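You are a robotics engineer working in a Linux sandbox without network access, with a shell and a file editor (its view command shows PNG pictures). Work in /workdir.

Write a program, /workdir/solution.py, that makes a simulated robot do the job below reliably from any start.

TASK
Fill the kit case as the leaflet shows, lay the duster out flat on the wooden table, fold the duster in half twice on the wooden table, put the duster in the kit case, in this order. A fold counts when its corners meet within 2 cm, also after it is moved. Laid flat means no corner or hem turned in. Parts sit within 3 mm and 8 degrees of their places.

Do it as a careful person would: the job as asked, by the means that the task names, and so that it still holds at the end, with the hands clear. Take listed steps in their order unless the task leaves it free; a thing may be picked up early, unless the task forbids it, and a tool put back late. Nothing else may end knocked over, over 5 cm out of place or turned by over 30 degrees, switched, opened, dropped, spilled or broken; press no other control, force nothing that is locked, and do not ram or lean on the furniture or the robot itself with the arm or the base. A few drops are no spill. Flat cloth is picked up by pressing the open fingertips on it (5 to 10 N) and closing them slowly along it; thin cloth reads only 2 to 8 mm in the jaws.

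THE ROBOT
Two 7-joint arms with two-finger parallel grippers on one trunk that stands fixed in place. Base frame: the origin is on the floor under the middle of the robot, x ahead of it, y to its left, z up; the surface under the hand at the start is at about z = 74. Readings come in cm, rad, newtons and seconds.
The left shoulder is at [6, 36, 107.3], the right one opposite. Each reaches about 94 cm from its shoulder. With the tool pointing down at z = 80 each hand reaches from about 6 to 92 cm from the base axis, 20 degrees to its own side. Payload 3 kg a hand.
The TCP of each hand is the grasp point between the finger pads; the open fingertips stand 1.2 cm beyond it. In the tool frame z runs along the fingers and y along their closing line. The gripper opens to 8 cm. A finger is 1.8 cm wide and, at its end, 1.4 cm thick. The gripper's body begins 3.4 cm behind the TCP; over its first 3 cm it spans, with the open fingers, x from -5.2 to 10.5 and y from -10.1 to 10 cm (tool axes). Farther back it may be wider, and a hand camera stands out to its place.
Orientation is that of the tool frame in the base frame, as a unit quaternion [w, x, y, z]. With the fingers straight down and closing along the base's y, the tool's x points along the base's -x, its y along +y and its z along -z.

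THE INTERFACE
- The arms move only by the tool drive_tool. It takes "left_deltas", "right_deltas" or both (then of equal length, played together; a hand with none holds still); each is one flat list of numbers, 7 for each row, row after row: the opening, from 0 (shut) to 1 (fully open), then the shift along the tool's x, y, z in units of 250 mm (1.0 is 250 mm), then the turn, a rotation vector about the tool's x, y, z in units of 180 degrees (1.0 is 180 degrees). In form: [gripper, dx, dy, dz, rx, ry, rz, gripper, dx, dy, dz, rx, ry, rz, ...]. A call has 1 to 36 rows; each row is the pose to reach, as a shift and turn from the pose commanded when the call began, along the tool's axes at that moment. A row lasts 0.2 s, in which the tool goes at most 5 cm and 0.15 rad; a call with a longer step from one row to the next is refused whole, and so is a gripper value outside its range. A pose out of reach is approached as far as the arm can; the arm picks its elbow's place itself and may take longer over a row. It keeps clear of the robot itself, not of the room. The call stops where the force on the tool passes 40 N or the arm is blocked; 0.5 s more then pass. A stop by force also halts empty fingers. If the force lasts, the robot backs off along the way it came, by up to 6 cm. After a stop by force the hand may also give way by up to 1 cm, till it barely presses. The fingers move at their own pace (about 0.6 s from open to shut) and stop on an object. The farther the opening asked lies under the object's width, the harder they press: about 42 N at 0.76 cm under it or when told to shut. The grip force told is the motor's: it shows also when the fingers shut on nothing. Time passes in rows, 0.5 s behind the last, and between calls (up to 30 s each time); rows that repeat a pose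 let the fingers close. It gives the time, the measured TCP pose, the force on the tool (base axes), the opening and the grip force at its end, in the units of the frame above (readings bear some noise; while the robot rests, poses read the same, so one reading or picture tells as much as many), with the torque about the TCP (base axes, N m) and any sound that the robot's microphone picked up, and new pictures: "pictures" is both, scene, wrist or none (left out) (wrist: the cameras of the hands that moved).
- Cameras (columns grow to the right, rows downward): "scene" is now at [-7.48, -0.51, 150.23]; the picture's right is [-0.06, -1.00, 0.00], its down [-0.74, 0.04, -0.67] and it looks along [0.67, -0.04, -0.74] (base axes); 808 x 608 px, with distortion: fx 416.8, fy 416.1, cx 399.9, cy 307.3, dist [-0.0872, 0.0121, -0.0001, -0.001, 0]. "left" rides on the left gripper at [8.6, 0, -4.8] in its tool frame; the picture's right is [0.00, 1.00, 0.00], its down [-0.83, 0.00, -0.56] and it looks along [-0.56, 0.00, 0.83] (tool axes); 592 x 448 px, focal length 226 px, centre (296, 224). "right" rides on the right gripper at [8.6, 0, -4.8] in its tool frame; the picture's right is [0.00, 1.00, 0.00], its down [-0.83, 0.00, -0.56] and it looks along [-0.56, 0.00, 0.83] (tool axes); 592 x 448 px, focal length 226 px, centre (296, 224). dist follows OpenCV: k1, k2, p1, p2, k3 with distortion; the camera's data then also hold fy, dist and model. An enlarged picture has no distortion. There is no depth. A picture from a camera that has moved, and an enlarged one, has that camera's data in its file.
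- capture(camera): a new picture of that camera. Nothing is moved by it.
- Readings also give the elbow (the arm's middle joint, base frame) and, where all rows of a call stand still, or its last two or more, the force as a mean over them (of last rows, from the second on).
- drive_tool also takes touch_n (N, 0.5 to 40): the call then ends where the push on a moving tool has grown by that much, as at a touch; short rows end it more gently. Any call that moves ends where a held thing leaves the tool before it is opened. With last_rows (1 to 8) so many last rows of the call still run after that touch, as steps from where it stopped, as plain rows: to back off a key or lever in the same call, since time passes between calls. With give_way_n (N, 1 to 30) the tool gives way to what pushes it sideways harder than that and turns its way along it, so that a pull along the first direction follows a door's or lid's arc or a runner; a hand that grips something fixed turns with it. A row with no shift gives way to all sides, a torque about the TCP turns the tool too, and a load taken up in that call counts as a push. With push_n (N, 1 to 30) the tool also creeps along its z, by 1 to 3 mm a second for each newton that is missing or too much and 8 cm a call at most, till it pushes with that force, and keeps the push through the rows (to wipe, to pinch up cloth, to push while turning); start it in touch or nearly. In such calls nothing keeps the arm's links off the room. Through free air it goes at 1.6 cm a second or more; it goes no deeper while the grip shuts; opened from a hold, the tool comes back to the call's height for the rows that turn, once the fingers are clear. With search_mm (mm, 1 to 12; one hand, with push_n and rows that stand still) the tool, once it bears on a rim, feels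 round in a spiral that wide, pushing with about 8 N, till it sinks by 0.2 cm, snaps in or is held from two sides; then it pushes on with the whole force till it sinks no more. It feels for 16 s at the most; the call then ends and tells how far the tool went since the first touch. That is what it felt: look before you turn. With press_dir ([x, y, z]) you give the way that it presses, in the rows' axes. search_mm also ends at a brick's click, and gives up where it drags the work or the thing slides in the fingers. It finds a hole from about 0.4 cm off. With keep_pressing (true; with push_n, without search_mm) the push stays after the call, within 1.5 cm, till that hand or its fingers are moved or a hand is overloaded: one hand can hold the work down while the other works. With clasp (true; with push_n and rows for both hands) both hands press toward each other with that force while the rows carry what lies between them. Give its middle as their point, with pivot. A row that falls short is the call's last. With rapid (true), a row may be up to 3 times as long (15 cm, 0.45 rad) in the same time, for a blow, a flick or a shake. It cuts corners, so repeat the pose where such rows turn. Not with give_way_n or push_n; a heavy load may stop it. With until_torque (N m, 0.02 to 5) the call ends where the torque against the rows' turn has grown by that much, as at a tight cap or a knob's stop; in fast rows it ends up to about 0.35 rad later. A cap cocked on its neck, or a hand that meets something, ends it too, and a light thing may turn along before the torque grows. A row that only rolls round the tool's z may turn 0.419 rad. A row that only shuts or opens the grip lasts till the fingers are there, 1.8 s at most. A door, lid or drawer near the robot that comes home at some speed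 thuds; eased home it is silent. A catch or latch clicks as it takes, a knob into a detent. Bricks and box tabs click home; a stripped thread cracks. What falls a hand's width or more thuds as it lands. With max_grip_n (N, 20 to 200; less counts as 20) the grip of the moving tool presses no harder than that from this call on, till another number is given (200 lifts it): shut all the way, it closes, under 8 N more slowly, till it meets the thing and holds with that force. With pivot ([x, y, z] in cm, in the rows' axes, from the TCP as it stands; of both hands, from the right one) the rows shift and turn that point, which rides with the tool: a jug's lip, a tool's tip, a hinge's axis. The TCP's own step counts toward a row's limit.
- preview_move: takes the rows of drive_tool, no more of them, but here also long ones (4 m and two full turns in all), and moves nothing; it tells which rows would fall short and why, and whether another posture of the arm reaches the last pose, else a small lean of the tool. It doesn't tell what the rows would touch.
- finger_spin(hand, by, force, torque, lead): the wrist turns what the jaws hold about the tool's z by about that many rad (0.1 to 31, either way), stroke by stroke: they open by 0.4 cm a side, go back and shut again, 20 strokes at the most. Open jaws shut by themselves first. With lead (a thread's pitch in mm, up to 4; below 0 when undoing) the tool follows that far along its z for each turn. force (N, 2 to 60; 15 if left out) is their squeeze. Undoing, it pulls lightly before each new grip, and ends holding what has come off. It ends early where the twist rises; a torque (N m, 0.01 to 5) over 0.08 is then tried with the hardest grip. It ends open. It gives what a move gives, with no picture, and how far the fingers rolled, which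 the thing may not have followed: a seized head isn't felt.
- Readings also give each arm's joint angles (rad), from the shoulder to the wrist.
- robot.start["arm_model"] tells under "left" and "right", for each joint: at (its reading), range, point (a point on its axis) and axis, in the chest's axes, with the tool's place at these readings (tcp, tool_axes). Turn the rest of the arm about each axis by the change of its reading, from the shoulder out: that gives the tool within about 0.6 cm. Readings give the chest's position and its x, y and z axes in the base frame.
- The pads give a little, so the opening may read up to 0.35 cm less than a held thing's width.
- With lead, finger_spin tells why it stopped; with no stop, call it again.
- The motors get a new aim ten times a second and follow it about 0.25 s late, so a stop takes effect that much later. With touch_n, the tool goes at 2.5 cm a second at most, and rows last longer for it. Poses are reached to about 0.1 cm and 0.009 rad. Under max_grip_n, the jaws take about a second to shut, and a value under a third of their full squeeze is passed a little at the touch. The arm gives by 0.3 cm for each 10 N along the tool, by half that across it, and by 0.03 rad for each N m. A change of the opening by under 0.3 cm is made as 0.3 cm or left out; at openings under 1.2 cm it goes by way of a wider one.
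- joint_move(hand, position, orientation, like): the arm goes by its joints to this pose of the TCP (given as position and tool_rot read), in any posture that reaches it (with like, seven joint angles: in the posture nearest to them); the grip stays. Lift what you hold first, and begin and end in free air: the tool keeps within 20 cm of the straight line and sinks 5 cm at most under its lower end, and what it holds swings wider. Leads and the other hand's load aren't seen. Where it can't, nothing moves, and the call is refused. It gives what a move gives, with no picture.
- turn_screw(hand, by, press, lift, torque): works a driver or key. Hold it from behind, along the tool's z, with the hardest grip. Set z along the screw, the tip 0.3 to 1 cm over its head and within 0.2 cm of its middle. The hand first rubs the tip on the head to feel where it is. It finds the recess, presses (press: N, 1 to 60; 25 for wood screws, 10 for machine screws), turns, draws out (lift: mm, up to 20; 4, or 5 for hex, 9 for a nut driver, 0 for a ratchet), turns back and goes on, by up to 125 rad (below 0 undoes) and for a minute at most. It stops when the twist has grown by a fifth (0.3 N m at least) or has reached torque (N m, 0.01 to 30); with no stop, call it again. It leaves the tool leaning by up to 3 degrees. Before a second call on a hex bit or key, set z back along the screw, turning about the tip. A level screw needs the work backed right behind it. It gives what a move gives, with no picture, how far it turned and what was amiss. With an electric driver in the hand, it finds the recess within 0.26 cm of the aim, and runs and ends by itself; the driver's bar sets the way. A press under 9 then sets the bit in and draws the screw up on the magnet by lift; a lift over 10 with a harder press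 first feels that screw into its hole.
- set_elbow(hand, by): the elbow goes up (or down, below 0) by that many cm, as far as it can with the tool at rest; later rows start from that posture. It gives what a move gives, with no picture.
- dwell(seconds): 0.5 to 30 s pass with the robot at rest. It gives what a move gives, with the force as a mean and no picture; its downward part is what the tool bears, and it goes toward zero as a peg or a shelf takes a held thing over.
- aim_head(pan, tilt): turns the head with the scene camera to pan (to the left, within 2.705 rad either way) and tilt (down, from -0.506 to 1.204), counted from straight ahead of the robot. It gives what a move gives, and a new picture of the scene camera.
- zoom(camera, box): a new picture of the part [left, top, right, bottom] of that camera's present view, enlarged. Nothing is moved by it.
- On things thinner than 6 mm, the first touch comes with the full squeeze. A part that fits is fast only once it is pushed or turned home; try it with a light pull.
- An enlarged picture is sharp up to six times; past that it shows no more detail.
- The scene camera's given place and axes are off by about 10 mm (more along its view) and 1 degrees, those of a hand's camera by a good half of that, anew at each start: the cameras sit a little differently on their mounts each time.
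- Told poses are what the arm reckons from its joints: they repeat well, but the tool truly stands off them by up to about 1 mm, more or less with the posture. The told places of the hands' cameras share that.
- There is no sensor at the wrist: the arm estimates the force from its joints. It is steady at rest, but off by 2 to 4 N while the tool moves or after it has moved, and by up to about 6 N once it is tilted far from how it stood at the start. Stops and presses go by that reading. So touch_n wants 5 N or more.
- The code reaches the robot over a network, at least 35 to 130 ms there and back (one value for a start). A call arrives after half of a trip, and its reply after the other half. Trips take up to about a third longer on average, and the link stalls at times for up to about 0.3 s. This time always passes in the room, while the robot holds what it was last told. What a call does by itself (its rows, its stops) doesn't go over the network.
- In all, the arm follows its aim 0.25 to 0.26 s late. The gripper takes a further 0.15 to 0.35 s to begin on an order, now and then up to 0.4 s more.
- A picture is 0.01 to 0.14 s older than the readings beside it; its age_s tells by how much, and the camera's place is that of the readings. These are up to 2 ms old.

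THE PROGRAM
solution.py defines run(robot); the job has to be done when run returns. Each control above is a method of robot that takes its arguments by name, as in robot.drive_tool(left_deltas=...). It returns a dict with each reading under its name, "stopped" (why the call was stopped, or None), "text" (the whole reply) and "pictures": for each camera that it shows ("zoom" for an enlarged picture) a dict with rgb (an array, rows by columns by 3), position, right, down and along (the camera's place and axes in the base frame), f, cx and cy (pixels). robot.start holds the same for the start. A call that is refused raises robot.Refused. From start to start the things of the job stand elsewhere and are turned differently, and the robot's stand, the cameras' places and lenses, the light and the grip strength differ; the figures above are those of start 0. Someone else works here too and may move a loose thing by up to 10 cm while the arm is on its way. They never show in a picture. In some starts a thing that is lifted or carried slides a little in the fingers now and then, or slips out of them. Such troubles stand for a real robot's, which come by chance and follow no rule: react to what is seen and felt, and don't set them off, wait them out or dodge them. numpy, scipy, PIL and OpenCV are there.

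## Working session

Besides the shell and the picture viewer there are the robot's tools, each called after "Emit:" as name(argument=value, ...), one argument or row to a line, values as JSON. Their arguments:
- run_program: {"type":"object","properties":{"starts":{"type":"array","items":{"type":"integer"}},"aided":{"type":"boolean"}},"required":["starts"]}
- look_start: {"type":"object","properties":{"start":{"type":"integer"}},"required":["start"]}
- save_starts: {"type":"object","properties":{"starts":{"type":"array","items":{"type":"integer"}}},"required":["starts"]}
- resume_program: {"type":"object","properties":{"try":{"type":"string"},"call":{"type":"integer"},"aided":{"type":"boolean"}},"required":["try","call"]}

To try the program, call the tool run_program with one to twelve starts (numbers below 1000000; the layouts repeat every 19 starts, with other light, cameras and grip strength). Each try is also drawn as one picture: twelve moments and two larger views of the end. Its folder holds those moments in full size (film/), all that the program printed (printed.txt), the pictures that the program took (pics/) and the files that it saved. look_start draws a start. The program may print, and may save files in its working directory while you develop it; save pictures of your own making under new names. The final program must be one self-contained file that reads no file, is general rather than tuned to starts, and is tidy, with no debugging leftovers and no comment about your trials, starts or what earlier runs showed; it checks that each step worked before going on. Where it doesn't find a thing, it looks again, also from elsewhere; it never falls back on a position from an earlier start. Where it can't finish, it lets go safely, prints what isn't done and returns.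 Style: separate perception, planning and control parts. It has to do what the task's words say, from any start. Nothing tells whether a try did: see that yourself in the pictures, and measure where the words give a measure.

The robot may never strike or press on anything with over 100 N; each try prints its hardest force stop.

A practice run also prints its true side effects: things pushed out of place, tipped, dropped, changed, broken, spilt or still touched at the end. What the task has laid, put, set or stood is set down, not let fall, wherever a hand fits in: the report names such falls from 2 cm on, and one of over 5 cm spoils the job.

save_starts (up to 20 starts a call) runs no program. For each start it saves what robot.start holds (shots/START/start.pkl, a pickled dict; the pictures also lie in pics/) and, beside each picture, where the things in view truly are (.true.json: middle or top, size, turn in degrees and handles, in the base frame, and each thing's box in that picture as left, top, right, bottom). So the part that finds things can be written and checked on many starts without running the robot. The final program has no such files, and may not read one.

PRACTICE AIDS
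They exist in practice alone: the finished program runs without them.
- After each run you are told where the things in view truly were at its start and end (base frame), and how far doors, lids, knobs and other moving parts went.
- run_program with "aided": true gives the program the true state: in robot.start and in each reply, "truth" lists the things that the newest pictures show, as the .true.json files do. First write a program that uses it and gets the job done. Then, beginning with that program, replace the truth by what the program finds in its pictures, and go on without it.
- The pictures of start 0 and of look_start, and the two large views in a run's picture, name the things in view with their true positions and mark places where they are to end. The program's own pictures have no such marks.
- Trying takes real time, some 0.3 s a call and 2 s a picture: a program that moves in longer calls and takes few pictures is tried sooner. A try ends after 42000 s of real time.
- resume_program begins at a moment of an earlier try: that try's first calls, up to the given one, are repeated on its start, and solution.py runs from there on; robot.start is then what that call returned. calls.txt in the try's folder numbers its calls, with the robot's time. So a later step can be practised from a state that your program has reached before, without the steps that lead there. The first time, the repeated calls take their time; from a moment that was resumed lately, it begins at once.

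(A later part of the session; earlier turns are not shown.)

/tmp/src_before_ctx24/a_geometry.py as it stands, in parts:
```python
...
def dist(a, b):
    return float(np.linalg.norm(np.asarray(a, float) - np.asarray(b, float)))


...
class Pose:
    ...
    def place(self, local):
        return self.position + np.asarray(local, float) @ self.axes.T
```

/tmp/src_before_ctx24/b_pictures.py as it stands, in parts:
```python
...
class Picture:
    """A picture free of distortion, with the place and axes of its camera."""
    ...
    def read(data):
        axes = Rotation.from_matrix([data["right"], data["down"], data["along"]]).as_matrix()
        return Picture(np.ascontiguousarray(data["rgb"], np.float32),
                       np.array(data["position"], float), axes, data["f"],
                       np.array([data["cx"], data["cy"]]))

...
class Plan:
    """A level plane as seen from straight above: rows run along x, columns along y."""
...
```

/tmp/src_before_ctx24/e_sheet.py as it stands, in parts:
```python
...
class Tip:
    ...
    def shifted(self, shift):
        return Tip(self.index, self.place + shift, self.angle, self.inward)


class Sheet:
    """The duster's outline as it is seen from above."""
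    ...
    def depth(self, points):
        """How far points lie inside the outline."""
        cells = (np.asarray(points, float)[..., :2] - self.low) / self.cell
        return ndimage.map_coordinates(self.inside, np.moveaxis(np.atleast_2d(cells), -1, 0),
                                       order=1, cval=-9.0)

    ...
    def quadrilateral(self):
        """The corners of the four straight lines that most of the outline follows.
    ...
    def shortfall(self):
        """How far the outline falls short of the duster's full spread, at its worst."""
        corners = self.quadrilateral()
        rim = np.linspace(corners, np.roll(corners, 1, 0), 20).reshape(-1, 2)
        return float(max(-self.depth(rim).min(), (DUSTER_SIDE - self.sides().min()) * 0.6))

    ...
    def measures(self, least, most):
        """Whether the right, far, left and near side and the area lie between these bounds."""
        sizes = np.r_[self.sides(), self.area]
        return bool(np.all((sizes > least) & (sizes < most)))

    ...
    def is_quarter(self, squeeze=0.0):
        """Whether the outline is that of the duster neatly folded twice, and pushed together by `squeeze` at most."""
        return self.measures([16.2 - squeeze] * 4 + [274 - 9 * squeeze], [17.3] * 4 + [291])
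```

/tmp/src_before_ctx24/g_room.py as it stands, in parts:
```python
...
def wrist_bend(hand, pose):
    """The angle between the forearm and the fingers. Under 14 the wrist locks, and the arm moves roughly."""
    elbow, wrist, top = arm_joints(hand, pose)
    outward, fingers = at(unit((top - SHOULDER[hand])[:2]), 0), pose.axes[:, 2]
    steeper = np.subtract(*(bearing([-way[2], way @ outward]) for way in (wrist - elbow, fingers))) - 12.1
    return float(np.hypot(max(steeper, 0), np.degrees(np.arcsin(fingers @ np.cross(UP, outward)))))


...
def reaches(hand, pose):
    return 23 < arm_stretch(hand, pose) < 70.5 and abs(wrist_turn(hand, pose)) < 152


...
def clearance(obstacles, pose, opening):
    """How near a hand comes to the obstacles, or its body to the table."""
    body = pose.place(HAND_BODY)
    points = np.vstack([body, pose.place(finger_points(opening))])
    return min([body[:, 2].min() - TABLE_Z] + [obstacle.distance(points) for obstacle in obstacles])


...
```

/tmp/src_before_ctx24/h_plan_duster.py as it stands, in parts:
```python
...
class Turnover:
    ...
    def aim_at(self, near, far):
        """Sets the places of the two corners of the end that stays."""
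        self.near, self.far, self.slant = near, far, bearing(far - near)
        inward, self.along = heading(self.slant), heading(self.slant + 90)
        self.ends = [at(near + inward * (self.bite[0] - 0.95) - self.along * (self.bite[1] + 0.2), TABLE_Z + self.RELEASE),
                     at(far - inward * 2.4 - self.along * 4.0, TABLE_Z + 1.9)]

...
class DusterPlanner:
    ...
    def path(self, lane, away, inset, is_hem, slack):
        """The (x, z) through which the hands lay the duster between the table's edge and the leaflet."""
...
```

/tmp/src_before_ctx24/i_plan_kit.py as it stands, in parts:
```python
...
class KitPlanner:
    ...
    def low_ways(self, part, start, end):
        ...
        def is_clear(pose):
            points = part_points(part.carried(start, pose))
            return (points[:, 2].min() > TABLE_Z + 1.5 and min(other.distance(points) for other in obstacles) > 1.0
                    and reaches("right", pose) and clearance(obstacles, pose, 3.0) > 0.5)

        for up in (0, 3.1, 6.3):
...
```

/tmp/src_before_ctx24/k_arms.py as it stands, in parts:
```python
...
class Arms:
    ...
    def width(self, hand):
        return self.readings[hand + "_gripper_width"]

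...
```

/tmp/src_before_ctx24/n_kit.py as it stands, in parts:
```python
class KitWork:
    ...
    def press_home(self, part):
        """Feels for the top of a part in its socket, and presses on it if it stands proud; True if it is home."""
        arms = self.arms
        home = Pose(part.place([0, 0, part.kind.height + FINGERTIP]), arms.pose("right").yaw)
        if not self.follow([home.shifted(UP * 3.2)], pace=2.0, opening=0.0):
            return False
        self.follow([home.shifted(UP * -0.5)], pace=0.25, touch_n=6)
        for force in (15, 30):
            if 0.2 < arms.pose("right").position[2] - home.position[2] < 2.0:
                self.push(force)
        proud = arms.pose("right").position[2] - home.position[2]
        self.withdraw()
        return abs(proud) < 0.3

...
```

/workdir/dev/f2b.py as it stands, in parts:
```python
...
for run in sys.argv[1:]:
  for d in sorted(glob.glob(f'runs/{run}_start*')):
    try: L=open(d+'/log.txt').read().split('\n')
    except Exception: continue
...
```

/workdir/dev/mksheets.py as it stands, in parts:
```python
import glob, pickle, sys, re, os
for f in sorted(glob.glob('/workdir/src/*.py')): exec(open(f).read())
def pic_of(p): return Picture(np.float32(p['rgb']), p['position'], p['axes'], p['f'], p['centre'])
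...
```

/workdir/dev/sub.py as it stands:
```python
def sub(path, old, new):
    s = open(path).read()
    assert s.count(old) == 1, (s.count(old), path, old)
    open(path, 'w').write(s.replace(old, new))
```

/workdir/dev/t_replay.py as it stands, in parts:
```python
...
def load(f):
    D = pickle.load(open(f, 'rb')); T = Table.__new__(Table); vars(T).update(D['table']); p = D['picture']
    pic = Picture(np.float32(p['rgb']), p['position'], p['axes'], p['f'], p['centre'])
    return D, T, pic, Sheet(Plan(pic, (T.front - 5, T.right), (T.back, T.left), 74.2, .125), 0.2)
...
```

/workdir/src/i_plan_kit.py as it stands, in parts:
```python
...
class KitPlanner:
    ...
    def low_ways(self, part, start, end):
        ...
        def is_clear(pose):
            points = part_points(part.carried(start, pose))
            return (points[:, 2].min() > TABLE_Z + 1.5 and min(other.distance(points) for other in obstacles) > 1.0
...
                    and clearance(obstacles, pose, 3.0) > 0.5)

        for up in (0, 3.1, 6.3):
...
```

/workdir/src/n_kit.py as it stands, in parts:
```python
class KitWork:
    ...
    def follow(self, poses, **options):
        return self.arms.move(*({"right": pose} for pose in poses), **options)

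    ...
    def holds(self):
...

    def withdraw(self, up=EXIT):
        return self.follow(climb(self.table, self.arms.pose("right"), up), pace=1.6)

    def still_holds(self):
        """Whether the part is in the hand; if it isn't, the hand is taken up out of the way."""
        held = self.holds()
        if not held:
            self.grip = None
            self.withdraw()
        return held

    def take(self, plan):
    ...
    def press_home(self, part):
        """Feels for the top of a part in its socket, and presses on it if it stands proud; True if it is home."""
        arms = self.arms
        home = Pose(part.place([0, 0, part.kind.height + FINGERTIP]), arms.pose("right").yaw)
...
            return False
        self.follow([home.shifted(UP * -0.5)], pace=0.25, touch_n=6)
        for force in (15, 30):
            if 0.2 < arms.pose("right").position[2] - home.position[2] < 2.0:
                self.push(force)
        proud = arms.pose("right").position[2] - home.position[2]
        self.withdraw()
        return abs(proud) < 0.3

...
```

```bash
cd /workdir && cp -r src /tmp/src_before_ctx24
python3 - <<'EOF'
exec(open('dev/sub.py').read())
sub('src/n_kit.py', '''        arms = self.arms
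        return arms.opening["right"] == 0 and arms.width("right") > 1.0 and "left the tool" not in (arms.stopped or "")
''', '''        return bool(self.grip) and self.arms.width("right") > 1.0 and "left the tool" not in (self.arms.stopped or "")
''')
sub('src/n_kit.py', '''        if not held:
            self.withdraw()
        return held
''', '''        if not held:
            self.grip = None
            self.withdraw()
        return held
''')
sub('src/n_kit.py', '''        if not self.follow([home.shifted(UP * 3.2)], pace=2.0, opening=0.0):
            return False
''', '''        over = home.shifted(UP * 3.2)
        if not (self.follow([over], pace=2.0, opening=0.0) or self.place.go({"right": over})):
            return False
''')
sub('src/i_plan_kit.py', '''                    and reaches("right", pose) and clearance(obstacles, pose, 3.0) > 0.5)
''', '''                    and reaches("right", pose) and wrist_bend("right", pose) > 15
                    and clearance(obstacles, pose, 3.0) > 0.5)
''')
EOF
cat dev/work.py | cut -c1-240; cat dev/lab.py | cut -c1-200; cat dev/mk.py | cut -c1-200; ls dev/c3*.py; cat dev/c31.py | cut -c1-200
```

```text
def mismatch():
    c = np.array(TRUTH['duster']['own_corners'])
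    return np.array([[dist(a, b) for b in c] for a in c])[np.triu_indices(4, 1)].round(1)
def variant_rng(robot):
    return np.random.default_rng(int(robot.start['pictures']['scene']['rgb'][::37, ::41].astype(int).sum()))
class Logged(DusterWork):
    tag = 'x'; order = None
    def sheet_in(s, picture, z, *a):
        s.pictures = getattr(s, 'pictures', [])[-1:] + [picture]
        return super().sheet_in(picture, z, *a)
    def rel(s, tag, fresh=True):
        """own corners in the order FL, NL, NR, FR of the flat duster, from the first"""
        if not TRUTH.get('duster') or s.order is None: return
        if fresh: s.arms.robot.capture(camera='scene')
        c = np.array(TRUTH['duster']['own_corners'])[s.order]
        log('REL', tag, c[0], (c - c[0])[1:].round(1).tolist(), 'max', mismatch().max(), 'top', TRUTH['duster']['top_z'], [s.arms.width(h) for h in HANDS], 'call', s.arms.robot.n)
    def look(s, z=TABLE_Z + 0.2):
        sheet = super().look(z); t = s.table
        show_sheet(s, sheet, Plan(s.pictures[0], (t.front - 5, t.right), (t.back, t.left), 74.2, .125), s.tag)
        keep(f'look{COUNT[0]:02d}', dict(picture=raw(s.pictures[1]), truth=TRUTH.get('duster'), table=vars(s.table), tag=s.tag, case=(*s.place.case.middle, s.place.case.yaw), mount=s.eyes.mount))
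        if s.tag.startswith(('fold', 'stow')): log('FOLDED', s.tag, sheet.sides().round(1), round(sheet.area), 'slant', round(slant_of(sheet.quadrilateral()), 1), sheet.quadrilateral()[2:].round(1).tolist()); s.rel('look', False)
        else: log('  hems', [(round(float(c), 1), a.place.round(1).tolist(), b.place.round(1).tolist()) for c, a, b in sorted(hems(sheet), key=lambda h: h[0])[:3]])
        return sheet
    def pinch(s, pinches, more=0.0):
        mark(s, *[p.pose for p in pinches.values()]); ok = super().pinch(pinches, more)
        log('PINCH' if ok else 'NOPINCH', s.tag, more, {h: s.arms.width(h) for h in pinches}, 'g', list(s.gathered.values()), [(p.opening, p.push, p.pose.angles.round().astype(int).tolist(), round(wrist_bend(h, p.pose)), s.arms.readings[h +
        return ok
    def drag_out(s, *a):
        s.tag = 'drag'; return super().drag_out(*a)
    def smooth(s, sheet):
        s.tag = 'smooth'; log('SMOOTH'); return super().smooth(sheet)
    def stroke(s, presses, shifts, turn=0.0):
        mark(s, *[p.pose for p in presses.values()]); return super().stroke(presses, shifts, turn)
    def spread(s, plan):
        s.tag = 'toward' if plan.way < 0 else 'away'; log('LAY', s.tag, 'turn', round(Pair(poses_of(plan.pinches)).turn), 'takes', len(plan.takes()), 'slack', plan.slack, 'peel', False, {h: a.round().tolist() for h, a in plan.pair.angles.it
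        return super().spread(plan)
    def lay_by_hem(s, sheet):
        s.tag = 'fetch'; return super().lay_by_hem(sheet)
    def seen_reach(s, corner, outward, slope):
        r = super().seen_reach(corner, outward, slope); log('REACH', slope, r and round(r - corner[:2] @ outward, 2))
        keep(f'reach{COUNT[0]:02d}_{int(slope > 0)}', dict(picture=raw(s.pictures[-1]), truth=TRUTH.get('duster'), corner=corner, outward=outward, order=s.order)); return r
    def corners_meet(s, sheet, floor):
        ok = super().corners_meet(sheet, floor); log('MEET', ok); s.rel('met', False); return ok
    def lay_flat(s):
        s.tag = 'unfold' if s.tag != 'x' else 'x'; return super().lay_flat()
    def first_fold(s, plan):
        s.tag = 'fold1'; log('PLAN fold1', plan.centre)
        if TRUTH.get('duster'):
            c = np.array(TRUTH['duster']['own_corners'])[:, :2]; s.order = np.argsort([bearing(p - c.mean(0)) % 360 for p in c]); s.rel('flat', False)
        return super().first_fold(plan)
    def second_fold(s):
        s.tag = 'fold2'; ok = super().second_fold(); log('FOLD2', ok); return ok
    def scoop(s, plan):
        ok = super().scoop(plan); log('SCOOP', s.tag, ok, plan.hand, s.arms.width(plan.hand)); s.rel('scooped'); return ok
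    def aim(s, plan):
        s.rel('top'); before = plan.near, plan.far; ok = super().aim(plan); log('AIM', ok, *before, '->', plan.near, plan.far); return ok
    def stow(s):
        s.tag = 'stow'; ok = super().stow(); log('STOW', ok); return ok
    def carry(s, steps, pace):
        ok = super().carry(steps, pace)
        if not ok: log('CARRYFAIL')
        elif s.tag.startswith(('fold', 'stow')): s.rel('carried')
        return ok
class Lab:
    """Helpers for experiments resumed from an earlier run."""
    def __init__(s, robot, table, case, mount=None):
        s.robot = Spy(robot); s.n = 0
        s.place = Workplace(s.robot); s.arms = s.place.arms
        s.place.case = Case(*case); s.place.table = T = Table.__new__(Table); vars(T).update(table); T.leaflet = np.array(T.leaflet)
        s.work = DusterWork(s.place); s.planner = s.work.planner
        if mount: s.place.eyes.mount = {h: np.array(m) for h, m in mount.items()}
    def truth(s, tag):
        s.robot.capture(camera='scene'); t = TRUTH['duster']; log(tag, 'call', s.robot.n, t['own_corners'], mismatch().max(), t['top_z'], [s.arms.width(h) for h in HANDS]); return np.array(t['own_corn
    def corners(s):
        """far right, far left, near left, near right"""
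        s.robot.capture(camera='scene'); c = np.array(TRUTH['duster']['own_corners'])[:, :2]; m = c.mean(0)
        return np.array(sorted(c, key=lambda p: (bearing(p - m) + 90) % 360))
    def save(s, rgb, tag):
        s.n += 1; cv2.imwrite(f'top_{s.n:02d}_{tag}.jpg', cv2.resize(np.ascontiguousarray(rgb[..., ::-1]), (400, 300), interpolation=cv2.INTER_AREA))
    def snap(s, h, tag, box=(186, 200, 406, 366)):
        s.save(s.robot.zoom(camera=h, box=list(box))['pictures']['zoom']['rgb'], tag)
    def scene(s, point, tag, half=18, cam='scene'):
        pic = Picture.read(s.robot.capture(camera=cam)['pictures'][cam]); c = pic.project(point); r = half * pic.f / dist(pic.position, point)
        box = [int(v) for v in (max(c[0] - r * 1.33, 0), max(c[1] - r, 0), min(c[0] + r * 1.33, pic.size[0]), min(c[1] + r, pic.size[1]))]
        s.snap(cam, tag, box)
    def top(s, tag, xy, h='left', spots=()):
        a = s.arms; a.rise(HANDS, 88); o = HANDS[1 - HANDS.index(h)]
        s.place.go({o: Pose((40, SIDE[o] * 35, 108)), h: Pose((xy[0] - 2, xy[1], 106), 0, 25)}, opening=8)
        pic = Picture.read(s.robot.capture(camera=h)['pictures'][h])
        plan = Plan(pic, (xy[0] - 16.5, xy[1] - 22), (xy[0] + 16.5, xy[1] + 22), 74.3, .11)
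        im = np.uint8(np.clip(plan.rgb, 0, 255))[::-1, ::-1].copy()
        for p in TRUTH['duster']['own_corners']: cv2.circle(im, (int(im.shape[1] - 1 - (p[1] - plan.low[1]) / .11), int(im.shape[0] - 1 - (p[0] - plan.low[0]) / .11)), 3, (255, 0, 0), 1)
        s.save(im, tag); log('TOP', tag, TRUTH['duster']['own_corners'], mismatch(), TRUTH['duster']['top_z'])
        for p in spots:
            c = pic.project(at(p, 74.5)); s.snap(h, tag + 'z', [int(v) for v in (c[0] - 48, c[1] - 36, c[0] + 48, c[1] + 36)])
        return Sheet(plan, 0.2)
def mismatch():
    c = np.array(TRUTH['duster']['own_corners'])
    return np.array([[dist(a, b) for b in c] for a in c])[np.triu_indices(4, 1)].round(1)
START6 = (dict(front=40.0, back=109.9, right=-58.3, left=55.4, leaflet=[[82.2, -31.9], [83.2, 10.1]]), (60.0, -29.0, 0.0))
def run(robot):
    lab = Lab(robot, *SETUP)
    try: experiment(lab, lab.arms)
    except Exception: log(traceback.format_exc()); print('crashed')
def next_variant(variants):
    try:
        n = int(open('/workdir/dev/counter').read()); open('/workdir/dev/counter', 'w').write(str(n + 1))
    except Exception as e:
        log('no counter', e); n = int.from_bytes(os.urandom(2), 'big')
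    v = variants[n % len(variants)]; log('VARIANT', n, v); return v
import glob, pickle, sys, numpy as np
D = pickle.load(open(sorted(glob.glob(f'runs/{sys.argv[1]}/look*.pkl'))[0], 'rb'))
T = {k: np.round(v, 2).tolist() for k, v in D['table'].items() if k in ('front', 'back', 'left', 'right', 'leaflet')}
open('dev/setup_now.py', 'w').write(f"SETUP = {(T, np.round(D['case'], 2).tolist(), {h: np.round(m, 5).tolist() for h, m in D['mount'].items()})}\n")
dev/c3.py
dev/c30.py
dev/c31.py
def experiment(lab, arms):
    work = Logged(lab.place); P = work.planner; work.seen_at = 0
    sheet = work.look(); q = sheet.quadrilateral(); c = lab.truth('START')
    for k in np.argsort(-c[:, 2])[:2]:
        j = np.linalg.norm(q - c[k, :2], axis=1).argmin(); out = unit(q[j] - q.mean(0)); hand = 'left' if j in (1, 2) else 'right'
        lab.place.make_room_for(hand)
        site = q[j] - out * 1.3; press = P.stroke(hand, site, at(-out * 4, 0)); log('CORNER', k, j, hand, press.pose.angles)
        for hold in (1, 10):
            lab.place.approach({hand: press.pose.shifted(at(-out * 4, 0.2))}, 0.0, 79)
            arms.move({hand: press.pose.shifted(UP * 0.15)}, pace=0.7)
            now = arms.poses([hand]); work.press([now] * 5, [{hand: 0.0}] * 5, 7.0); lab.robot.dwell(seconds=hold); lab.truth(f'DOWN {hold}')
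            arms.rise([hand], 79, pace=1.5); c = lab.truth('UP'); lab.snap(hand, f'up{hold}')
```

```bash
cd /workdir && cat dev/mksheets.py | cut -c1-200; cat > dev/t_tuck.py <<'EOF'
import sys,glob,pickle,itertools,os
exec(''.join(open(f).read() for f in sorted(glob.glob('src/*.py'))))
def pic_of(p): return Picture(np.float32(p['rgb']), p['position'], p['axes'], p['f'], p['centre'])
import re
for run in sys.argv[1:]:
  for d in sorted(glob.glob(f'runs/{run}_start*')):
    if not os.path.exists(d+'/log.txt'): continue
    L=[l.split() for l in open(d+'/log.txt') if l.startswith('LOOK')]
    out=[]
    for i,l in enumerate(L):
        n,tag,area=int(l[1]),l[2],float(l[8])
        if tag=='drag' and (not out or out[-1]!='D'): out.append('D')
        if tag=='fold2' and out[-1:]!=['F']: out.append('F')
        if area<1040 or tag=='fetch' or (i+1<len(L) and L[i+1][2]=='smooth'): continue
        D=pickle.load(open(f'{d}/look{n:02d}.pkl','rb'))
        if not D['truth']: continue
        c=np.array(D['truth']['own_corners']); m=c.mean(0)[:2]
        s=Sheet(Plan(pic_of(D['picture']), m-26, m+26, 74.2, 0.125),0.2); q=s.quadrilateral()
        w=[]
        for k,p in enumerate(c):
            j=np.linalg.norm(q-p[:2],axis=1).argmin(); gap=dist(q[j],p[:2])
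            if gap>1.2: w.append(f"{k}{'RFLN'[j]}:{gap:.1f}/{-s.depth(q[j])[0]:.1f}{'u' if p[2]<74.2 else '^%.1f'%(p[2]-74)}")
        out.append(f"[{n} {s.shortfall():.1f} {' '.join(w)}]".replace(' ]',']'))
    if any(':' in o for o in out): print(d[5:8],d[-3:],' '.join(out))
EOF
python3 dev/t_tuck.py 077 081 082
```

```text
import glob, pickle, sys, re, os
for f in sorted(glob.glob('/workdir/src/*.py')): exec(open(f).read())
def pic_of(p): return Picture(np.float32(p['rgb']), p['position'], p['axes'], p['f'], p['centre'])
from multiprocessing import Pool
def one(f):
    D = pickle.load(open(f, 'rb'))
    if not D.get('truth'): return None
    t = D['table']; pic = pic_of(D['picture'])
    plan = Plan(pic, (t['front'] - 5, t['right']), (t['back'], t['left']), 74.2, 0.125)
    cx, cy, yaw = D['case']; loc = (plan.places - [cx, cy]) @ about(UP, yaw)[:2, :2]
    s = Sheet(plan, np.where(np.all(np.abs(loc) < CASE_HALF + 1, -1), 0.3, 0.2))
    if not s.found: return None
    s.inside = None
    return dict(f=f, d=f.split('/')[1], n=int(re.findall(r'look(\d+)', f)[0]), tag=D['tag'], truth=np.array(D['truth']['own_corners']), area=s.area, middle=s.middle, outline=s.outline, tips=[vars(k) f
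if __name__ == '__main__':
    old = pickle.load(open('dev/sheets.pkl', 'rb')) if os.path.exists('dev/sheets.pkl') and 'new' not in sys.argv else []
    have = {s['f'] for s in old}
    F = [f for r in sys.argv[1:] for f in sorted(glob.glob(f'runs/{r}_start*/look*.pkl')) if f not in have]
    with Pool(2) as p: S = old + [s for s in p.map(one, F) if s]
    pickle.dump(S, open('dev/sheets.pkl', 'wb')); print(len(S))
077 192 D [10 1.6 3N:2.7/1.6^1.3] [14 1.3 3L:2.3/1.3^1.4] [22 1.4 3L:2.4/1.4^1.3]
077 193 D [12 1.2 2F:1.6/0.1u 3R:1.7/0.1u] [20 0.5] F
077 197 D [8 1.2 1F:2.1/1.2u] [15 1.1 1F:2.1/1.1u] [18 0.8] F
077 202 D [13 1.5 3N:2.0/1.2^1.0] [16 1.4 3L:2.2/1.4^1.3] D
081 214 D [6 1.8 1F:4.1/1.8u] [7 2.4 1L:4.7/2.4u] [11 2.0 1F:3.3/0.3^0.2] [14 2.1 1R:3.4/0.6^0.3] [15 0.7] F D
081 215 D [17 1.4 1F:2.1/0.0u] D
081 217 D [20 1.1 1F:1.9/0.6u 2R:2.4/0.8u] [28 0.8] F D
081 220 D [5 0.3] F D [22 1.0 1F:1.3/-0.1u] [26 1.7 2N:4.0/0.9^0.3] [28 0.3] F
081 222 D [8 1.3 3F:2.8/1.3u] [10 0.4] F D
081 224 D [15 1.4 3L:2.5/1.4^1.5] [17 1.5 1F:1.4/0.6u 2R:1.4/0.0^0.5 3N:2.0/1.2^1.4] [21 1.5 1F:1.4/-0.2u 2R:1.3/-0.0u 3N:2.8/1.5^1.2] D
081 226 D [7 1.5 1F:1.4/-0.1u] [10 1.9 1F:2.1/-0.2u] [16 1.1 3F:2.0/1.1u] [18 0.4] F D
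082 231 D [16 0.2] F D [36 1.4 3N:2.9/1.4^0.4]
082 237 D [6 0.2] F D [20 1.0 1N:1.5/1.0^1.2] [25 0.4] F D
082 238 D [18 2.2 2F:1.4/0.1u 3R:4.4/2.2u] [22 1.3 1R:1.3/-0.1u] D [31 1.6 3F:4.4/1.2u]
082 240 D [8 0.5] F D [32 1.3 3N:2.0/1.3u]
082 242 D [17 0.2] F D [28 0.6 1F:1.7/0.5u] [31 1.4 3R:1.4/1.4u] [34 0.4] F D
082 243 D [12 1.2 3R:2.1/1.2u] [16 1.3 3R:2.1/1.3u] [20 1.1 3N:1.7/1.1u] D [31 1.2 3F:1.8/1.2^0.9] [34 1.2 3L:1.7/1.2^0.9]
082 244 D [9 0.3] F D [30 1.3 1N:2.5/1.1^1.2 3F:1.6/0.1u] [34 0.9 1R:2.0/0.7^0.8] [38 0.8 1F:1.5/0.0^0.7]
```

```bash
cd /workdir && cat dev/c30.py | cut -c1-260; grep -v "^   " runs/078_start*/log.txt | cut -c1-200 | head -30; grep -v "^   " runs/079_start*/log.txt | cut -c1-200 | head -14
```

```text
def experiment(lab, arms):
    work = Logged(lab.place); P = work.planner; work.seen_at = 0
    sheet = work.look(); q = sheet.quadrilateral(); c = lab.truth('START')
    for k in np.argsort(-c[:, 2])[:2]:
        j = np.linalg.norm(q - c[k, :2], axis=1).argmin(); out = unit(q[j] - q.mean(0)); hand = 'left' if j in (1, 2) else 'right'
        lab.place.make_room_for(hand)
        shift = at(out * 6, 0); press = P.stroke(hand, q[j] - out * 5, shift); log('CORNER', k, j, hand, press.pose.angles)
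        lab.place.approach({hand: press.pose.shifted(UP * 0.25)}, 0.0, 81); lab.snap(hand, 'before')
        arms.move({hand: press.pose.shifted(UP * 0.25 + shift * 0.8)}, pace=0.7); lab.snap(hand, 'on'); lab.truth('ON')
        arms.move({hand: press.pose.shifted(UP * 0.25 + shift * 1.3)}, pace=0.7); arms.rise([hand], 79, pace=1.5); lab.snap(hand, 'swept'); c = lab.truth('SWEPT')
        tip = press.pose.shifted(at(c[k, :2] - (q[j] - out * 5), 0.15))
        arms.move({hand: tip.shifted(UP * 3)}); arms.move({hand: tip}, pace=1.0); now = arms.poses([hand]); work.press([now] * 6, [{hand: 0.0}] * 6, 10.0); lab.truth('DOWN')
        arms.rise([hand], 79, pace=1.5); lab.snap(hand, 'pressed'); c = lab.truth('PRESSED')
LOOK 1 x t 645.9 call 4 area 1109 short 1.6 ([[65.0, -16.4, 74.1], [64.2, 16.9, 75.0], [30.5, 16.7, 74.4], [33.6, -15.0, 75.3]], 0.99, 75.3)
  hems [(-2.8, [64.6, -16.1], [64.2, 17.0]), (-2.7, [64.2, 17.0], [30.8, 16.5]), (-0.6, [33.6, -16.7], [64.6, -16.1])]
START call 5 [[65.0, -16.4, 74.1], [64.2, 16.9, 75.0], [30.5, 16.7, 74.4], [33.6, -15.0, 75.3]] 47.8 75.3 [8.01, 8.01]
CORNER 3 3 right [ 0. 16.  0.]
ON call 15 [[65.0, -16.4, 74.1], [64.2, 16.9, 75.0], [30.5, 16.7, 74.4], [31.5, -16.8, 74.5]] 47.8 75.0 [8.01, 0.0]
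SWEPT call 19 [[65.0, -16.4, 74.1], [64.2, 16.9, 75.0], [30.5, 16.7, 74.4], [32.7, -15.7, 76.0]] 47.8 76.0 [8.01, 0.0]
DOWN call 23 [[65.0, -16.4, 74.1], [64.2, 16.9, 75.0], [30.5, 16.7, 74.4], [32.8, -15.6, 74.3]] 47.8 75.0 [8.01, 0.0]
PRESSED call 26 [[65.0, -16.4, 74.1], [64.2, 16.9, 75.0], [30.5, 16.7, 74.4], [33.0, -15.4, 75.4]] 47.8 75.4 [8.01, 0.0]
CORNER 1 1 left [0. 0. 0.]
ON call 37 [[65.0, -16.4, 74.1], [64.2, 17.1, 74.2], [30.5, 16.7, 74.4], [33.0, -15.4, 75.4]] 47.8 75.4 [0.0, 0.0]
SWEPT call 41 [[65.0, -16.4, 74.1], [64.2, 16.9, 75.0], [30.5, 16.7, 74.4], [33.0, -15.4, 75.4]] 47.8 75.4 [0.0, 0.0]
DOWN call 45 [[65.0, -16.4, 74.1], [64.3, 17.1, 74.0], [30.5, 16.7, 74.4], [33.0, -15.4, 75.4]] 47.8 75.4 [0.0, 0.0]
PRESSED call 48 [[65.0, -16.4, 74.1], [64.3, 16.9, 74.9], [30.5, 16.7, 74.4], [33.0, -15.4, 75.4]] 47.8 75.4 [0.0, 0.0]
LOOK 1 x t 645.9 call 4 area 1108 short 1.6 ([[65.0, -16.4, 74.1], [64.2, 16.9, 75.0], [30.5, 16.7, 74.4], [33.6, -15.0, 75.3]], 0.99, 75.3)
  hems [(-2.7, [64.3, 16.9], [30.8, 16.5]), (-2.7, [64.8, -15.9], [64.3, 16.9]), (-0.7, [30.8, 16.5], [33.6, -16.7])]
START call 5 [[65.0, -16.4, 74.1], [64.2, 16.9, 75.0], [30.5, 16.7, 74.4], [33.6, -15.0, 75.3]] 47.8 75.3 [8.01, 8.01]
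CORNER 3 3 right [ 0. 16.  0.]
DOWN 1 call 15 [[65.0, -16.4, 74.1], [64.2, 16.9, 75.0], [30.5, 16.7, 74.4], [31.6, -16.8, 74.6]] 47.8 75.0 [8.01, 0.0]
UP call 17 [[65.0, -16.4, 74.1], [64.2, 16.9, 75.0], [30.5, 16.7, 74.4], [32.8, -15.7, 76.0]] 47.8 76.0 [8.01, 0.0]
DOWN 10 call 26 [[65.0, -16.4, 74.1], [64.2, 16.9, 75.0], [30.5, 16.7, 74.4], [31.6, -16.8, 74.6]] 47.8 75.0 [8.01, 0.0]
UP call 28 [[65.0, -16.4, 74.1], [64.2, 16.9, 75.0], [30.5, 16.7, 74.4], [32.7, -15.8, 76.0]] 47.8 76.0 [8.01, 0.0]
CORNER 1 1 left [0. 0. 0.]
DOWN 1 call 40 [[65.0, -16.4, 74.1], [64.3, 17.2, 74.1], [30.5, 16.7, 74.4], [32.7, -15.8, 76.0]] 47.8 76.0 [0.0, 0.0]
UP call 42 [[65.0, -16.4, 74.1], [64.2, 17.0, 74.9], [30.5, 16.7, 74.4], [32.7, -15.8, 76.0]] 47.8 76.0 [0.0, 0.0]
DOWN 10 call 51 [[65.3, -16.0, 74.1], [64.6, 17.6, 74.1], [30.7, 16.9, 74.4], [33.0, -15.5, 76.0]] 47.7 76.0 [0.0, 0.0]
UP call 53 [[65.3, -16.0, 74.1], [64.5, 17.4, 74.9], [30.7, 16.9, 74.5], [33.0, -15.5, 76.0]] 47.7 76.0 [0.0, 0.0]
```

```bash
cd /workdir && grep -n "self.pinch = " /tmp/src_before_ctx23/h_plan_duster.py runs/077_start199/solution.py runs/081_start211/solution.py runs/082_start228/solution.py | cut -c1-220; grep -h "PINCH fold2" runs/081_start*/log.txt runs/082_start*/log.txt | cut -c1-150
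```

```text
runs/077_start199/solution.py:1211:        self.pinch = Pinch(corners[0] + along * 2.2 - inward * 1.55, slant + 180, -16, 5.0, 9.0)
runs/082_start228/solution.py:1249:        self.pinch = Pinch(corners[0] + along * 2.2 - inward * 1.55, slant + 180, -16, 5.0, 9.0, roll=-3)
PINCH fold2 0.0 {'right': 0.65} [(5.0, 9.0, [163, -16, -3], 26, 0.607)]
PINCH fold2 0.0 {'right': 0.55} [(5.0, 9.0, [163, -16, -3], 26, 0.571)]
PINCH fold2 0.0 {'right': 0.42} [(5.0, 9.0, [163, -16, -3], 26, 0.518)]
PINCH fold2 0.0 {'right': 0.0} [(5.0, 9.0, [163, -16, -5], 25, 0.51)]
PINCH fold2 0.0 {'right': 0.39} [(5.0, 9.0, [163, -16, 0], 27, 0.517)]
PINCH fold2 0.0 {'right': 0.22} [(5.0, 9.0, [169, -16, -3], 43, 0.838)]
PINCH fold2 0.0 {'right': 0.24} [(5.0, 9.0, [169, -16, -5], 42, 0.826)]
PINCH fold2 0.0 {'right': 0.29} [(5.0, 9.0, [169, -16, 0], 44, 0.853)]
PINCH fold2 0.0 {'right': 0.27} [(5.0, 9.0, [169, -16, -3], 32, 0.564)]
PINCH fold2 0.0 {'right': 0.24} [(5.0, 9.0, [169, -16, -5], 31, 0.545)]
PINCH fold2 0.0 {'right': 0.3} [(5.0, 9.0, [169, -16, 0], 33, 0.576)]
PINCH fold2 0.0 {'right': 0.51} [(5.0, 9.0, [169, -16, -3], 32, 0.668)]
PINCH fold2 0.0 {'right': 0.74} [(5.0, 9.0, [163, -16, -3], 26, 0.548)]
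PINCH fold2 0 {'right': 0.0} g [0.25, 0.0] [(5.0, 9.0, [169, -16, -3], 32, 0.585)]
PINCH fold2 3 {'right': 0.48} g [0.25, 0.51] [(5.0, 9.0, [169, -16, -3], 32, 0.579)]
PINCH fold2 0 {'right': 0.18} g [0.25, 0.48] [(5.0, 9.0, [169, -16, -3], 32, 0.712)]
PINCH fold2 0 {'right': 0.25} g [0.31, 0.25] [(5.0, 9.0, [169, -16, -3], 39, 0.791)]
PINCH fold2 0 {'right': 0.53} g [0.28, 0.55] [(5.0, 9.0, [169, -16, -3], 43, 0.801)]
PINCH fold2 0 {'right': 0.53} g [0.27, 0.53] [(5.0, 9.0, [169, -16, -3], 37, 0.661)]
PINCH fold2 0 {'right': 0.0} g [0.29, 0.0] [(5.0, 9.0, [169, -16, -3], 37, 0.745)]
PINCH fold2 3 {'right': 0.49} g [0.29, 0.49] [(5.0, 9.0, [169, -16, -3], 37, 0.744)]
PINCH fold2 0 {'right': 0.0} g [0.24, 0.0] [(5.0, 9.0, [163, -16, -3], 26, 0.62)]
PINCH fold2 3 {'right': 0.48} g [0.24, 0.52] [(5.0, 9.0, [163, -16, -3], 26, 0.602)]
PINCH fold2 0 {'right': 0.24} g [0.26, 0.89] [(5.0, 9.0, [169, -16, -3], 39, 0.742)]
PINCH fold2 0 {'right': 0.0} g [0.29, 0.1] [(5.0, 9.0, [169, -16, -3], 39, 0.77)]
PINCH fold2 3 {'right': 0.24} g [0.29, 0.26] [(5.0, 9.0, [169, -16, -3], 39, 0.752)]
PINCH fold2 0 {'right': 0.53} g [0.26, 0.53] [(5.0, 9.0, [169, -16, -3], 39, 0.778)]
PINCH fold2 0 {'right': 0.25} g [0.29, 0.25] [(5.0, 9.0, [157, -16, -3], 21, 0.291)]
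PINCH fold2 0 {'right': 0.0} g [0.25, 0.0] [(5.0, 9.0, [169, -16, -3], 38, 0.806)]
PINCH fold2 3 {'right': 0.47} g [0.25, 0.47] [(5.0, 9.0, [169, -16, -3], 38, 0.815)]
```

```bash
cd /workdir && cat > /tmp/s.py <<'EOF'
import glob,re,json,numpy as np
for d in sorted(glob.glob('runs/081_start*')+glob.glob('runs/082_start*')):
    L=open(d+'/log.txt').read().split('\n'); first=None
    for i,l in enumerate(L):
        if l.startswith('PLAN fold1'): first=True
        if l.startswith('FOLDED fold2') and first:
            first=False
            sides=[float(v) for v in re.search(r'\[(.*?)\]',l).group(1).split()]
            rel=json.loads(re.search(r'(\[\[.*\]\])',L[i+1]).group(1))
            nxt=next((m for m in L[i:] if m.startswith(('FOLDED stow','PLAN fold1'))),'')
            k=L.index(nxt,i) if nxt.startswith('FOLDED') else None
            after=json.loads(re.search(r'(\[\[.*\]\])',L[k+1]).group(1)) if k else None
            print(d[5:8],d[-3:],sides,'NL-FL',rel[0][:2],'NR-FR',np.round(np.subtract(rel[1],rel[2])[:2],1),'after y',after and [a[1] for a in after])
EOF
python3 /tmp/s.py
```

```text
081 211 [16.5, 33.3, 16.6, 33.5] NL-FL [-0.2, 0.2] NR-FR [0.3 0.3] after y [0.2, 0.7, 0.2]
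081 213 [16.6, 32.9, 15.7, 34.0] NL-FL [-3.1, 4.6] NR-FR [0.  0.7] after y None
081 213 [16.4, 33.1, 16.7, 33.5] NL-FL [-0.3, 0.2] NR-FR [-0.2  0.8] after y [0.3, 1.6, 1.6]
081 214 [16.6, 32.9, 16.4, 33.3] NL-FL [-1.8, -0.3] NR-FR [0.3 0.3] after y [0.0, 0.9, 0.6]
081 216 [16.4, 32.9, 16.5, 33.3] NL-FL [-0.3, -0.1] NR-FR [-0.1  0.3] after y [0.0, 0.6, 0.4]
081 217 [16.8, 32.9, 15.8, 34.0] NL-FL [-1.4, 0.7] NR-FR [0.5 0.8] after y None
081 220 [16.7, 33.3, 16.6, 33.5] NL-FL [-0.2, -0.1] NR-FR [-0.2 -0.2] after y [-0.2, 0.8, 0.0]
081 220 [16.4, 33.2, 16.5, 33.6] NL-FL [-0.2, -0.2] NR-FR [0.1 0.4] after y [-0.2, 1.0, 0.7]
081 222 [16.4, 33.5, 16.3, 33.4] NL-FL [0.4, -0.5] NR-FR [0.3 0.1] after y [-0.5, 0.1, -0.1]
081 226 [15.7, 33.2, 16.8, 33.7] NL-FL [0.3, -0.1] NR-FR [-1.7 -0.2] after y None
082 228 [16.5, 33.2, 16.5, 33.3] NL-FL [0.4, -0.5] NR-FR [-0.3  0.3] after y [-0.1, 0.7, 0.2]
082 228 [16.4, 33.2, 16.3, 33.7] NL-FL [-0.4, 0.1] NR-FR [0.  0.7] after y [0.3, 0.6, 0.6]
082 231 [16.3, 33.1, 16.5, 33.8] NL-FL [0.1, 0.3] NR-FR [0.  0.7] after y [0.3, 0.9, 0.8]
082 235 [16.6, 33.2, 16.5, 33.7] NL-FL [-0.2, 0.3] NR-FR [-0.2 -0.3] after y [0.2, 0.7, -0.4]
082 237 [16.6, 33.1, 16.6, 33.6] NL-FL [-0.1, 0.0] NR-FR [0. 0.] after y [0.0, 0.7, -0.1]
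082 237 [16.5, 33.3, 16.5, 33.8] NL-FL [0.1, 0.9] NR-FR [-0.3  0.8] after y [0.7, 1.2, 1.2]
082 240 [16.4, 33.2, 16.6, 33.6] NL-FL [0.0, 0.2] NR-FR [-0.2  1. ] after y [0.4, 1.0, 1.1]
082 242 [16.2, 33.2, 16.5, 33.6] NL-FL [0.0, 0.3] NR-FR [-0.1  0.6] after y [0.3, 0.4, 0.2]
082 242 [16.4, 33.2, 16.5, 33.5] NL-FL [0.0, 0.0] NR-FR [0.2 0.4] after y [0.0, 0.3, 0.0]
082 244 [16.4, 32.9, 16.4, 33.4] NL-FL [0.0, 0.0] NR-FR [0.  0.3] after y [-0.1, 0.2, -0.6]
082 245 [16.6, 33.6, 16.6, 33.6] NL-FL [0.0, -0.3] NR-FR [-0.1 -0.2] after y [-0.2, 0.0, -1.0]
082 246 [16.6, 33.6, 16.5, 33.4] NL-FL [0.1, 0.6] NR-FR [-0.1  0.3] after y [0.6, 1.7, 1.2]
```

```bash
cd /workdir && python3 - <<'EOF'
exec(open('dev/sub.py').read())
sub('src/h_plan_duster.py', 'along * 2.2 - inward * 1.55, slant + 180', 'along * 2.2 - inward * 1.95, slant + 180')
sub('src/h_plan_duster.py', 'self.along * (self.bite[1] + 0.2)', 'self.along * (self.bite[1] + 0.45)')
sub('src/h_plan_duster.py', 'far - inward * 2.4 - self.along * 4.0', 'far - inward * 2.5 - self.along * 4.1')
sub('src/e_sheet.py', 'return self.measures([16.2 - squeeze] * 4 + [274 - 9 * squeeze], [17.3] * 4 + [291])', 'return self.measures([16.1 - squeeze] * 4 + [274 - 9 * squeeze], [17.3, 17.3, 17.6, 17.3, 292])')
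EOF
grep -H "STOP" runs/082_start*/log.txt | grep -v -E "changed by as much|held t" | sed -e 's#runs/082_start##; s#/log.txt:##' | sed -E "s/\{'push_n': ([0-9.]+)[^}]*\}/push\1/; s/ e=-?[0-9]+//g" | cut -c1-250
```

```text
231   #311 t=523.3 r11 push7.0 r [43.26 -6.01 75.24] a=[26  0  0] F=[ 1 -1  0] w=6.39 STOP in row 5 (right hand): the force on the tool passed its limit at 40 N (the readings are from after the
237   #54 t=76.6 r6 push8 r [ 71.09 -25.74  81.38] a=[-42 -23   0] F=[0 0 0] w=3.15 STOP in row 6 (right hand): it sank and bears again, or is held from two sides; the commanded pose is now t the right tool went since the first touch: [-0.22, 0.2, -2
238   #131 t=196.9 r6 push8 r [ 66.57 -38.63  80.67] a=[ 91 -23   0] F=[ 0  2 -2] w=1.77 STOP in row 6 (right hand): it sank and bears again, or is held from two sides; the commanded pose is now t the right tool went since the first touch: [0.26, -0.
238   #583 t=1097.7 r10 push6.0 l [37.12 16.35 75.58] a=[ 0 16  0] F=[0 2 1] w=0.0 | r [ 37.95 -13.46  75.54] a=[0 8 0] F=[0 1 2] w=0.0 STOP in row 9 (left hand): the force on the tool passed its limit at 62 N (the readings are from after the 
240   #644 t=1139.9 r11 push6.0 l [36.44 18.36 75.58] a=[ 0 16  0] F=[-1  4  4] w=0.0 | r [ 34.26 -11.24  75.62] a=[ 0 16  0] F=[-2  1  2] w=0.0 STOP in row 6 (left hand): the force on the tool passed its limit at 54 N (the readings are from after th
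240   #667 t=1174.1 r16 push6.0 l [39.84 20.45 75.65] a=[ 0 16  0] F=[-1  2  0] w=0.0 | r [35.5 -8.2 75.5] a=[0 8 0] F=[-2  1  2] w=0.0 STOP in row 8 (right hand): the force on the tool passed its limit at 46 N (the readings are from after the
240   #722 t=1260.5 r16 push6.0 r [ 33.21 -11.17  75.57] a=[ 0 16  0] F=[-2  1  2] w=0.0 STOP in row 6 (right hand): the force on the tool passed its limit at 62 N (the readings are from after the
240   #798 t=1392.7 r16 push6.0 l [35.22 11.72 75.61] a=[ 0 16  0] F=[-1  0  1] w=0.0 STOP in row 11 (left hand): the force on the tool passed its limit at 59 N (the readings are from after the
243   #94 t=130.4 r7 {'touch_n': 8} r [ 51.52 -56.93  79.91] a=[-90 -15   0] F=[1 0 1] w=5.46 STOP in row 6 (right hand): the arm was blocked; the commanded pose is now the measured one
243   #95 t=131.5 r3 {'touch_n': 8} r [ 51.61 -56.91  79.82] a=[-90 -15   0] F=[1 1 1] w=5.46 STOP in row 3 (right hand): the arm was blocked; the commanded pose is now the measured one
243   #97 t=133.9 r2  r [ 51.56 -56.97  80.06] a=[-90 -15   0] F=[1 2 0] w=3.71 STOP in row 2 (right hand): the arm was blocked; the commanded pose is now the measured one
243   #163 t=250.7 r6 push8 r [ 56.26 -42.43  83.01] a=[106  -8   0] F=[0 1 1] w=6.04 STOP in row 6 (right hand): it sank and bears again, or is held from two sides; the commanded pose is now t the right tool went since the first touch: [-0.05, 0.08,
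243   #353 t=652.0 r10 push6.0 l [29.34 20.76 75.58] a=[ 0 16  0] F=[-3  0 16] w=0.0 | r [25.9  -8.75 75.62] a=[-180  -16    0] F=[ 0 -1  0] w=0.0 STOP in row 7 (left hand): the force on the tool passed its limit at 51 N (the readings are from after 
243   #373 t=690.2 r10 push6.0 l [29.24 20.48 75.64] a=[ 0 16  0] F=[1 1 0] w=0.0 | r [26.52 -8.07 75.63] a=[-180  -16    0] F=[0 0 0] w=0.0 STOP in row 6 (right hand): the force on the tool passed its limit at 69 N (the readings are from after the
243   #401 t=735.3 r16 push6.0 l [30.82 19.44 75.57] a=[ 0 16  0] F=[ 0  1 11] w=0.0 STOP in row 9 (left hand): the force on the tool passed its limit at 55 N (the readings are from after the 
243   #422 t=763.9 r11 push6.0 l [30.43 20.59 75.64] a=[ 0 16  0] F=[ 0 -1 -1] w=0.0 | r [27.33 -8.06 75.59] a=[-180  -16    0] F=[ 0 -1  0] w=0.0 STOP in row 6 (left hand): the force on the tool passed its limit at 52 N (the readings are from after 
243   #442 t=801.6 r11 push6.0 l [30.38 20.35 75.68] a=[ 0 16  0] F=[ 0 -2  0] w=0.0 | r [27.38 -8.06 75.6 ] a=[-180  -16    0] F=[-1 -1  0] w=0.0 STOP in row 5 (right hand): the force on the tool passed its limit at 53 N (the readings are from after
243   #518 t=937.8 r10 push6.0 l [28.32 18.17 75.58] a=[ 0 16  0] F=[ 0 -1  5] w=0.0 | r [ 29.58 -10.9   75.62] a=[-180  -16    0] F=[1 0 1] w=0.0 STOP in row 6 (right hand): the force on the tool passed its limit at 59 N (the readings are from after
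243   #746 t=1375.3 r12 push6.0 l [31.16 15.02 75.76] a=[ 0 16  0] F=[ 0 -1  1] w=0.0 | r [ 30.26 -13.2   75.69] a=[ 0 16  0] F=[ 0 -1  0] w=0.0 STOP in row 6 (right hand): the force on the tool passed its limit at 61 N (the readings are from after t
243   #763 t=1400.8 r11 push6.0 l [30.56 15.17 75.59] a=[-180  -16    0] F=[ 0 -2  2] w=0.0 | r [ 30.32 -13.35  75.67] a=[ 0 16  0] F=[ 0 -1  1] w=0.0 STOP in row 7 (right hand): the force on the tool passed its limit at 62 N (the readings are from a
243   #844 t=1551.5 r16 push6.0 r [30.09 -8.29 75.59] a=[-180  -16    0] F=[-1 -2  1] w=0.0 STOP in row 10 (right hand): the force on the tool passed its limit at 51 N (the readings are from after th
245   #162 t=261.6 r6 push8 r [ 56.22 -48.78  80.6 ] a=[74  0  0] F=[-1  0  3] w=1.73 STOP in row 6 (right hand): it sank and bears again, or is held from two sides; the commanded pose is now t the right tool went since the first touch: [-0.03, -0.01
245   #354 t=629.4 r10 {'touch_n': 5} r [ 31.27 -15.15  75.34] a=[47 12  0] F=[-1  1  2] w=7.49 STOP in row 10 (right hand): the force on the tool passed its limit at 40 N (the readings are from after th
245   #355 t=630.0 r4 {'max_grip_n': 200} r [ 31.28 -15.15  75.37] a=[47 12  0] F=[0 1 0] w=5.62 STOP in row 1 (right hand): the force on the tool passed its limit at 40 N (the readings are from after the
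245   #624 t=1091.5 r16 push6.0 l [29.07 15.73 75.54] a=[180 -16   0] F=[0 0 2] w=0.0 STOP in row 6 (left hand): the force on the tool passed its limit at 57 N (the readings are from after the 
```

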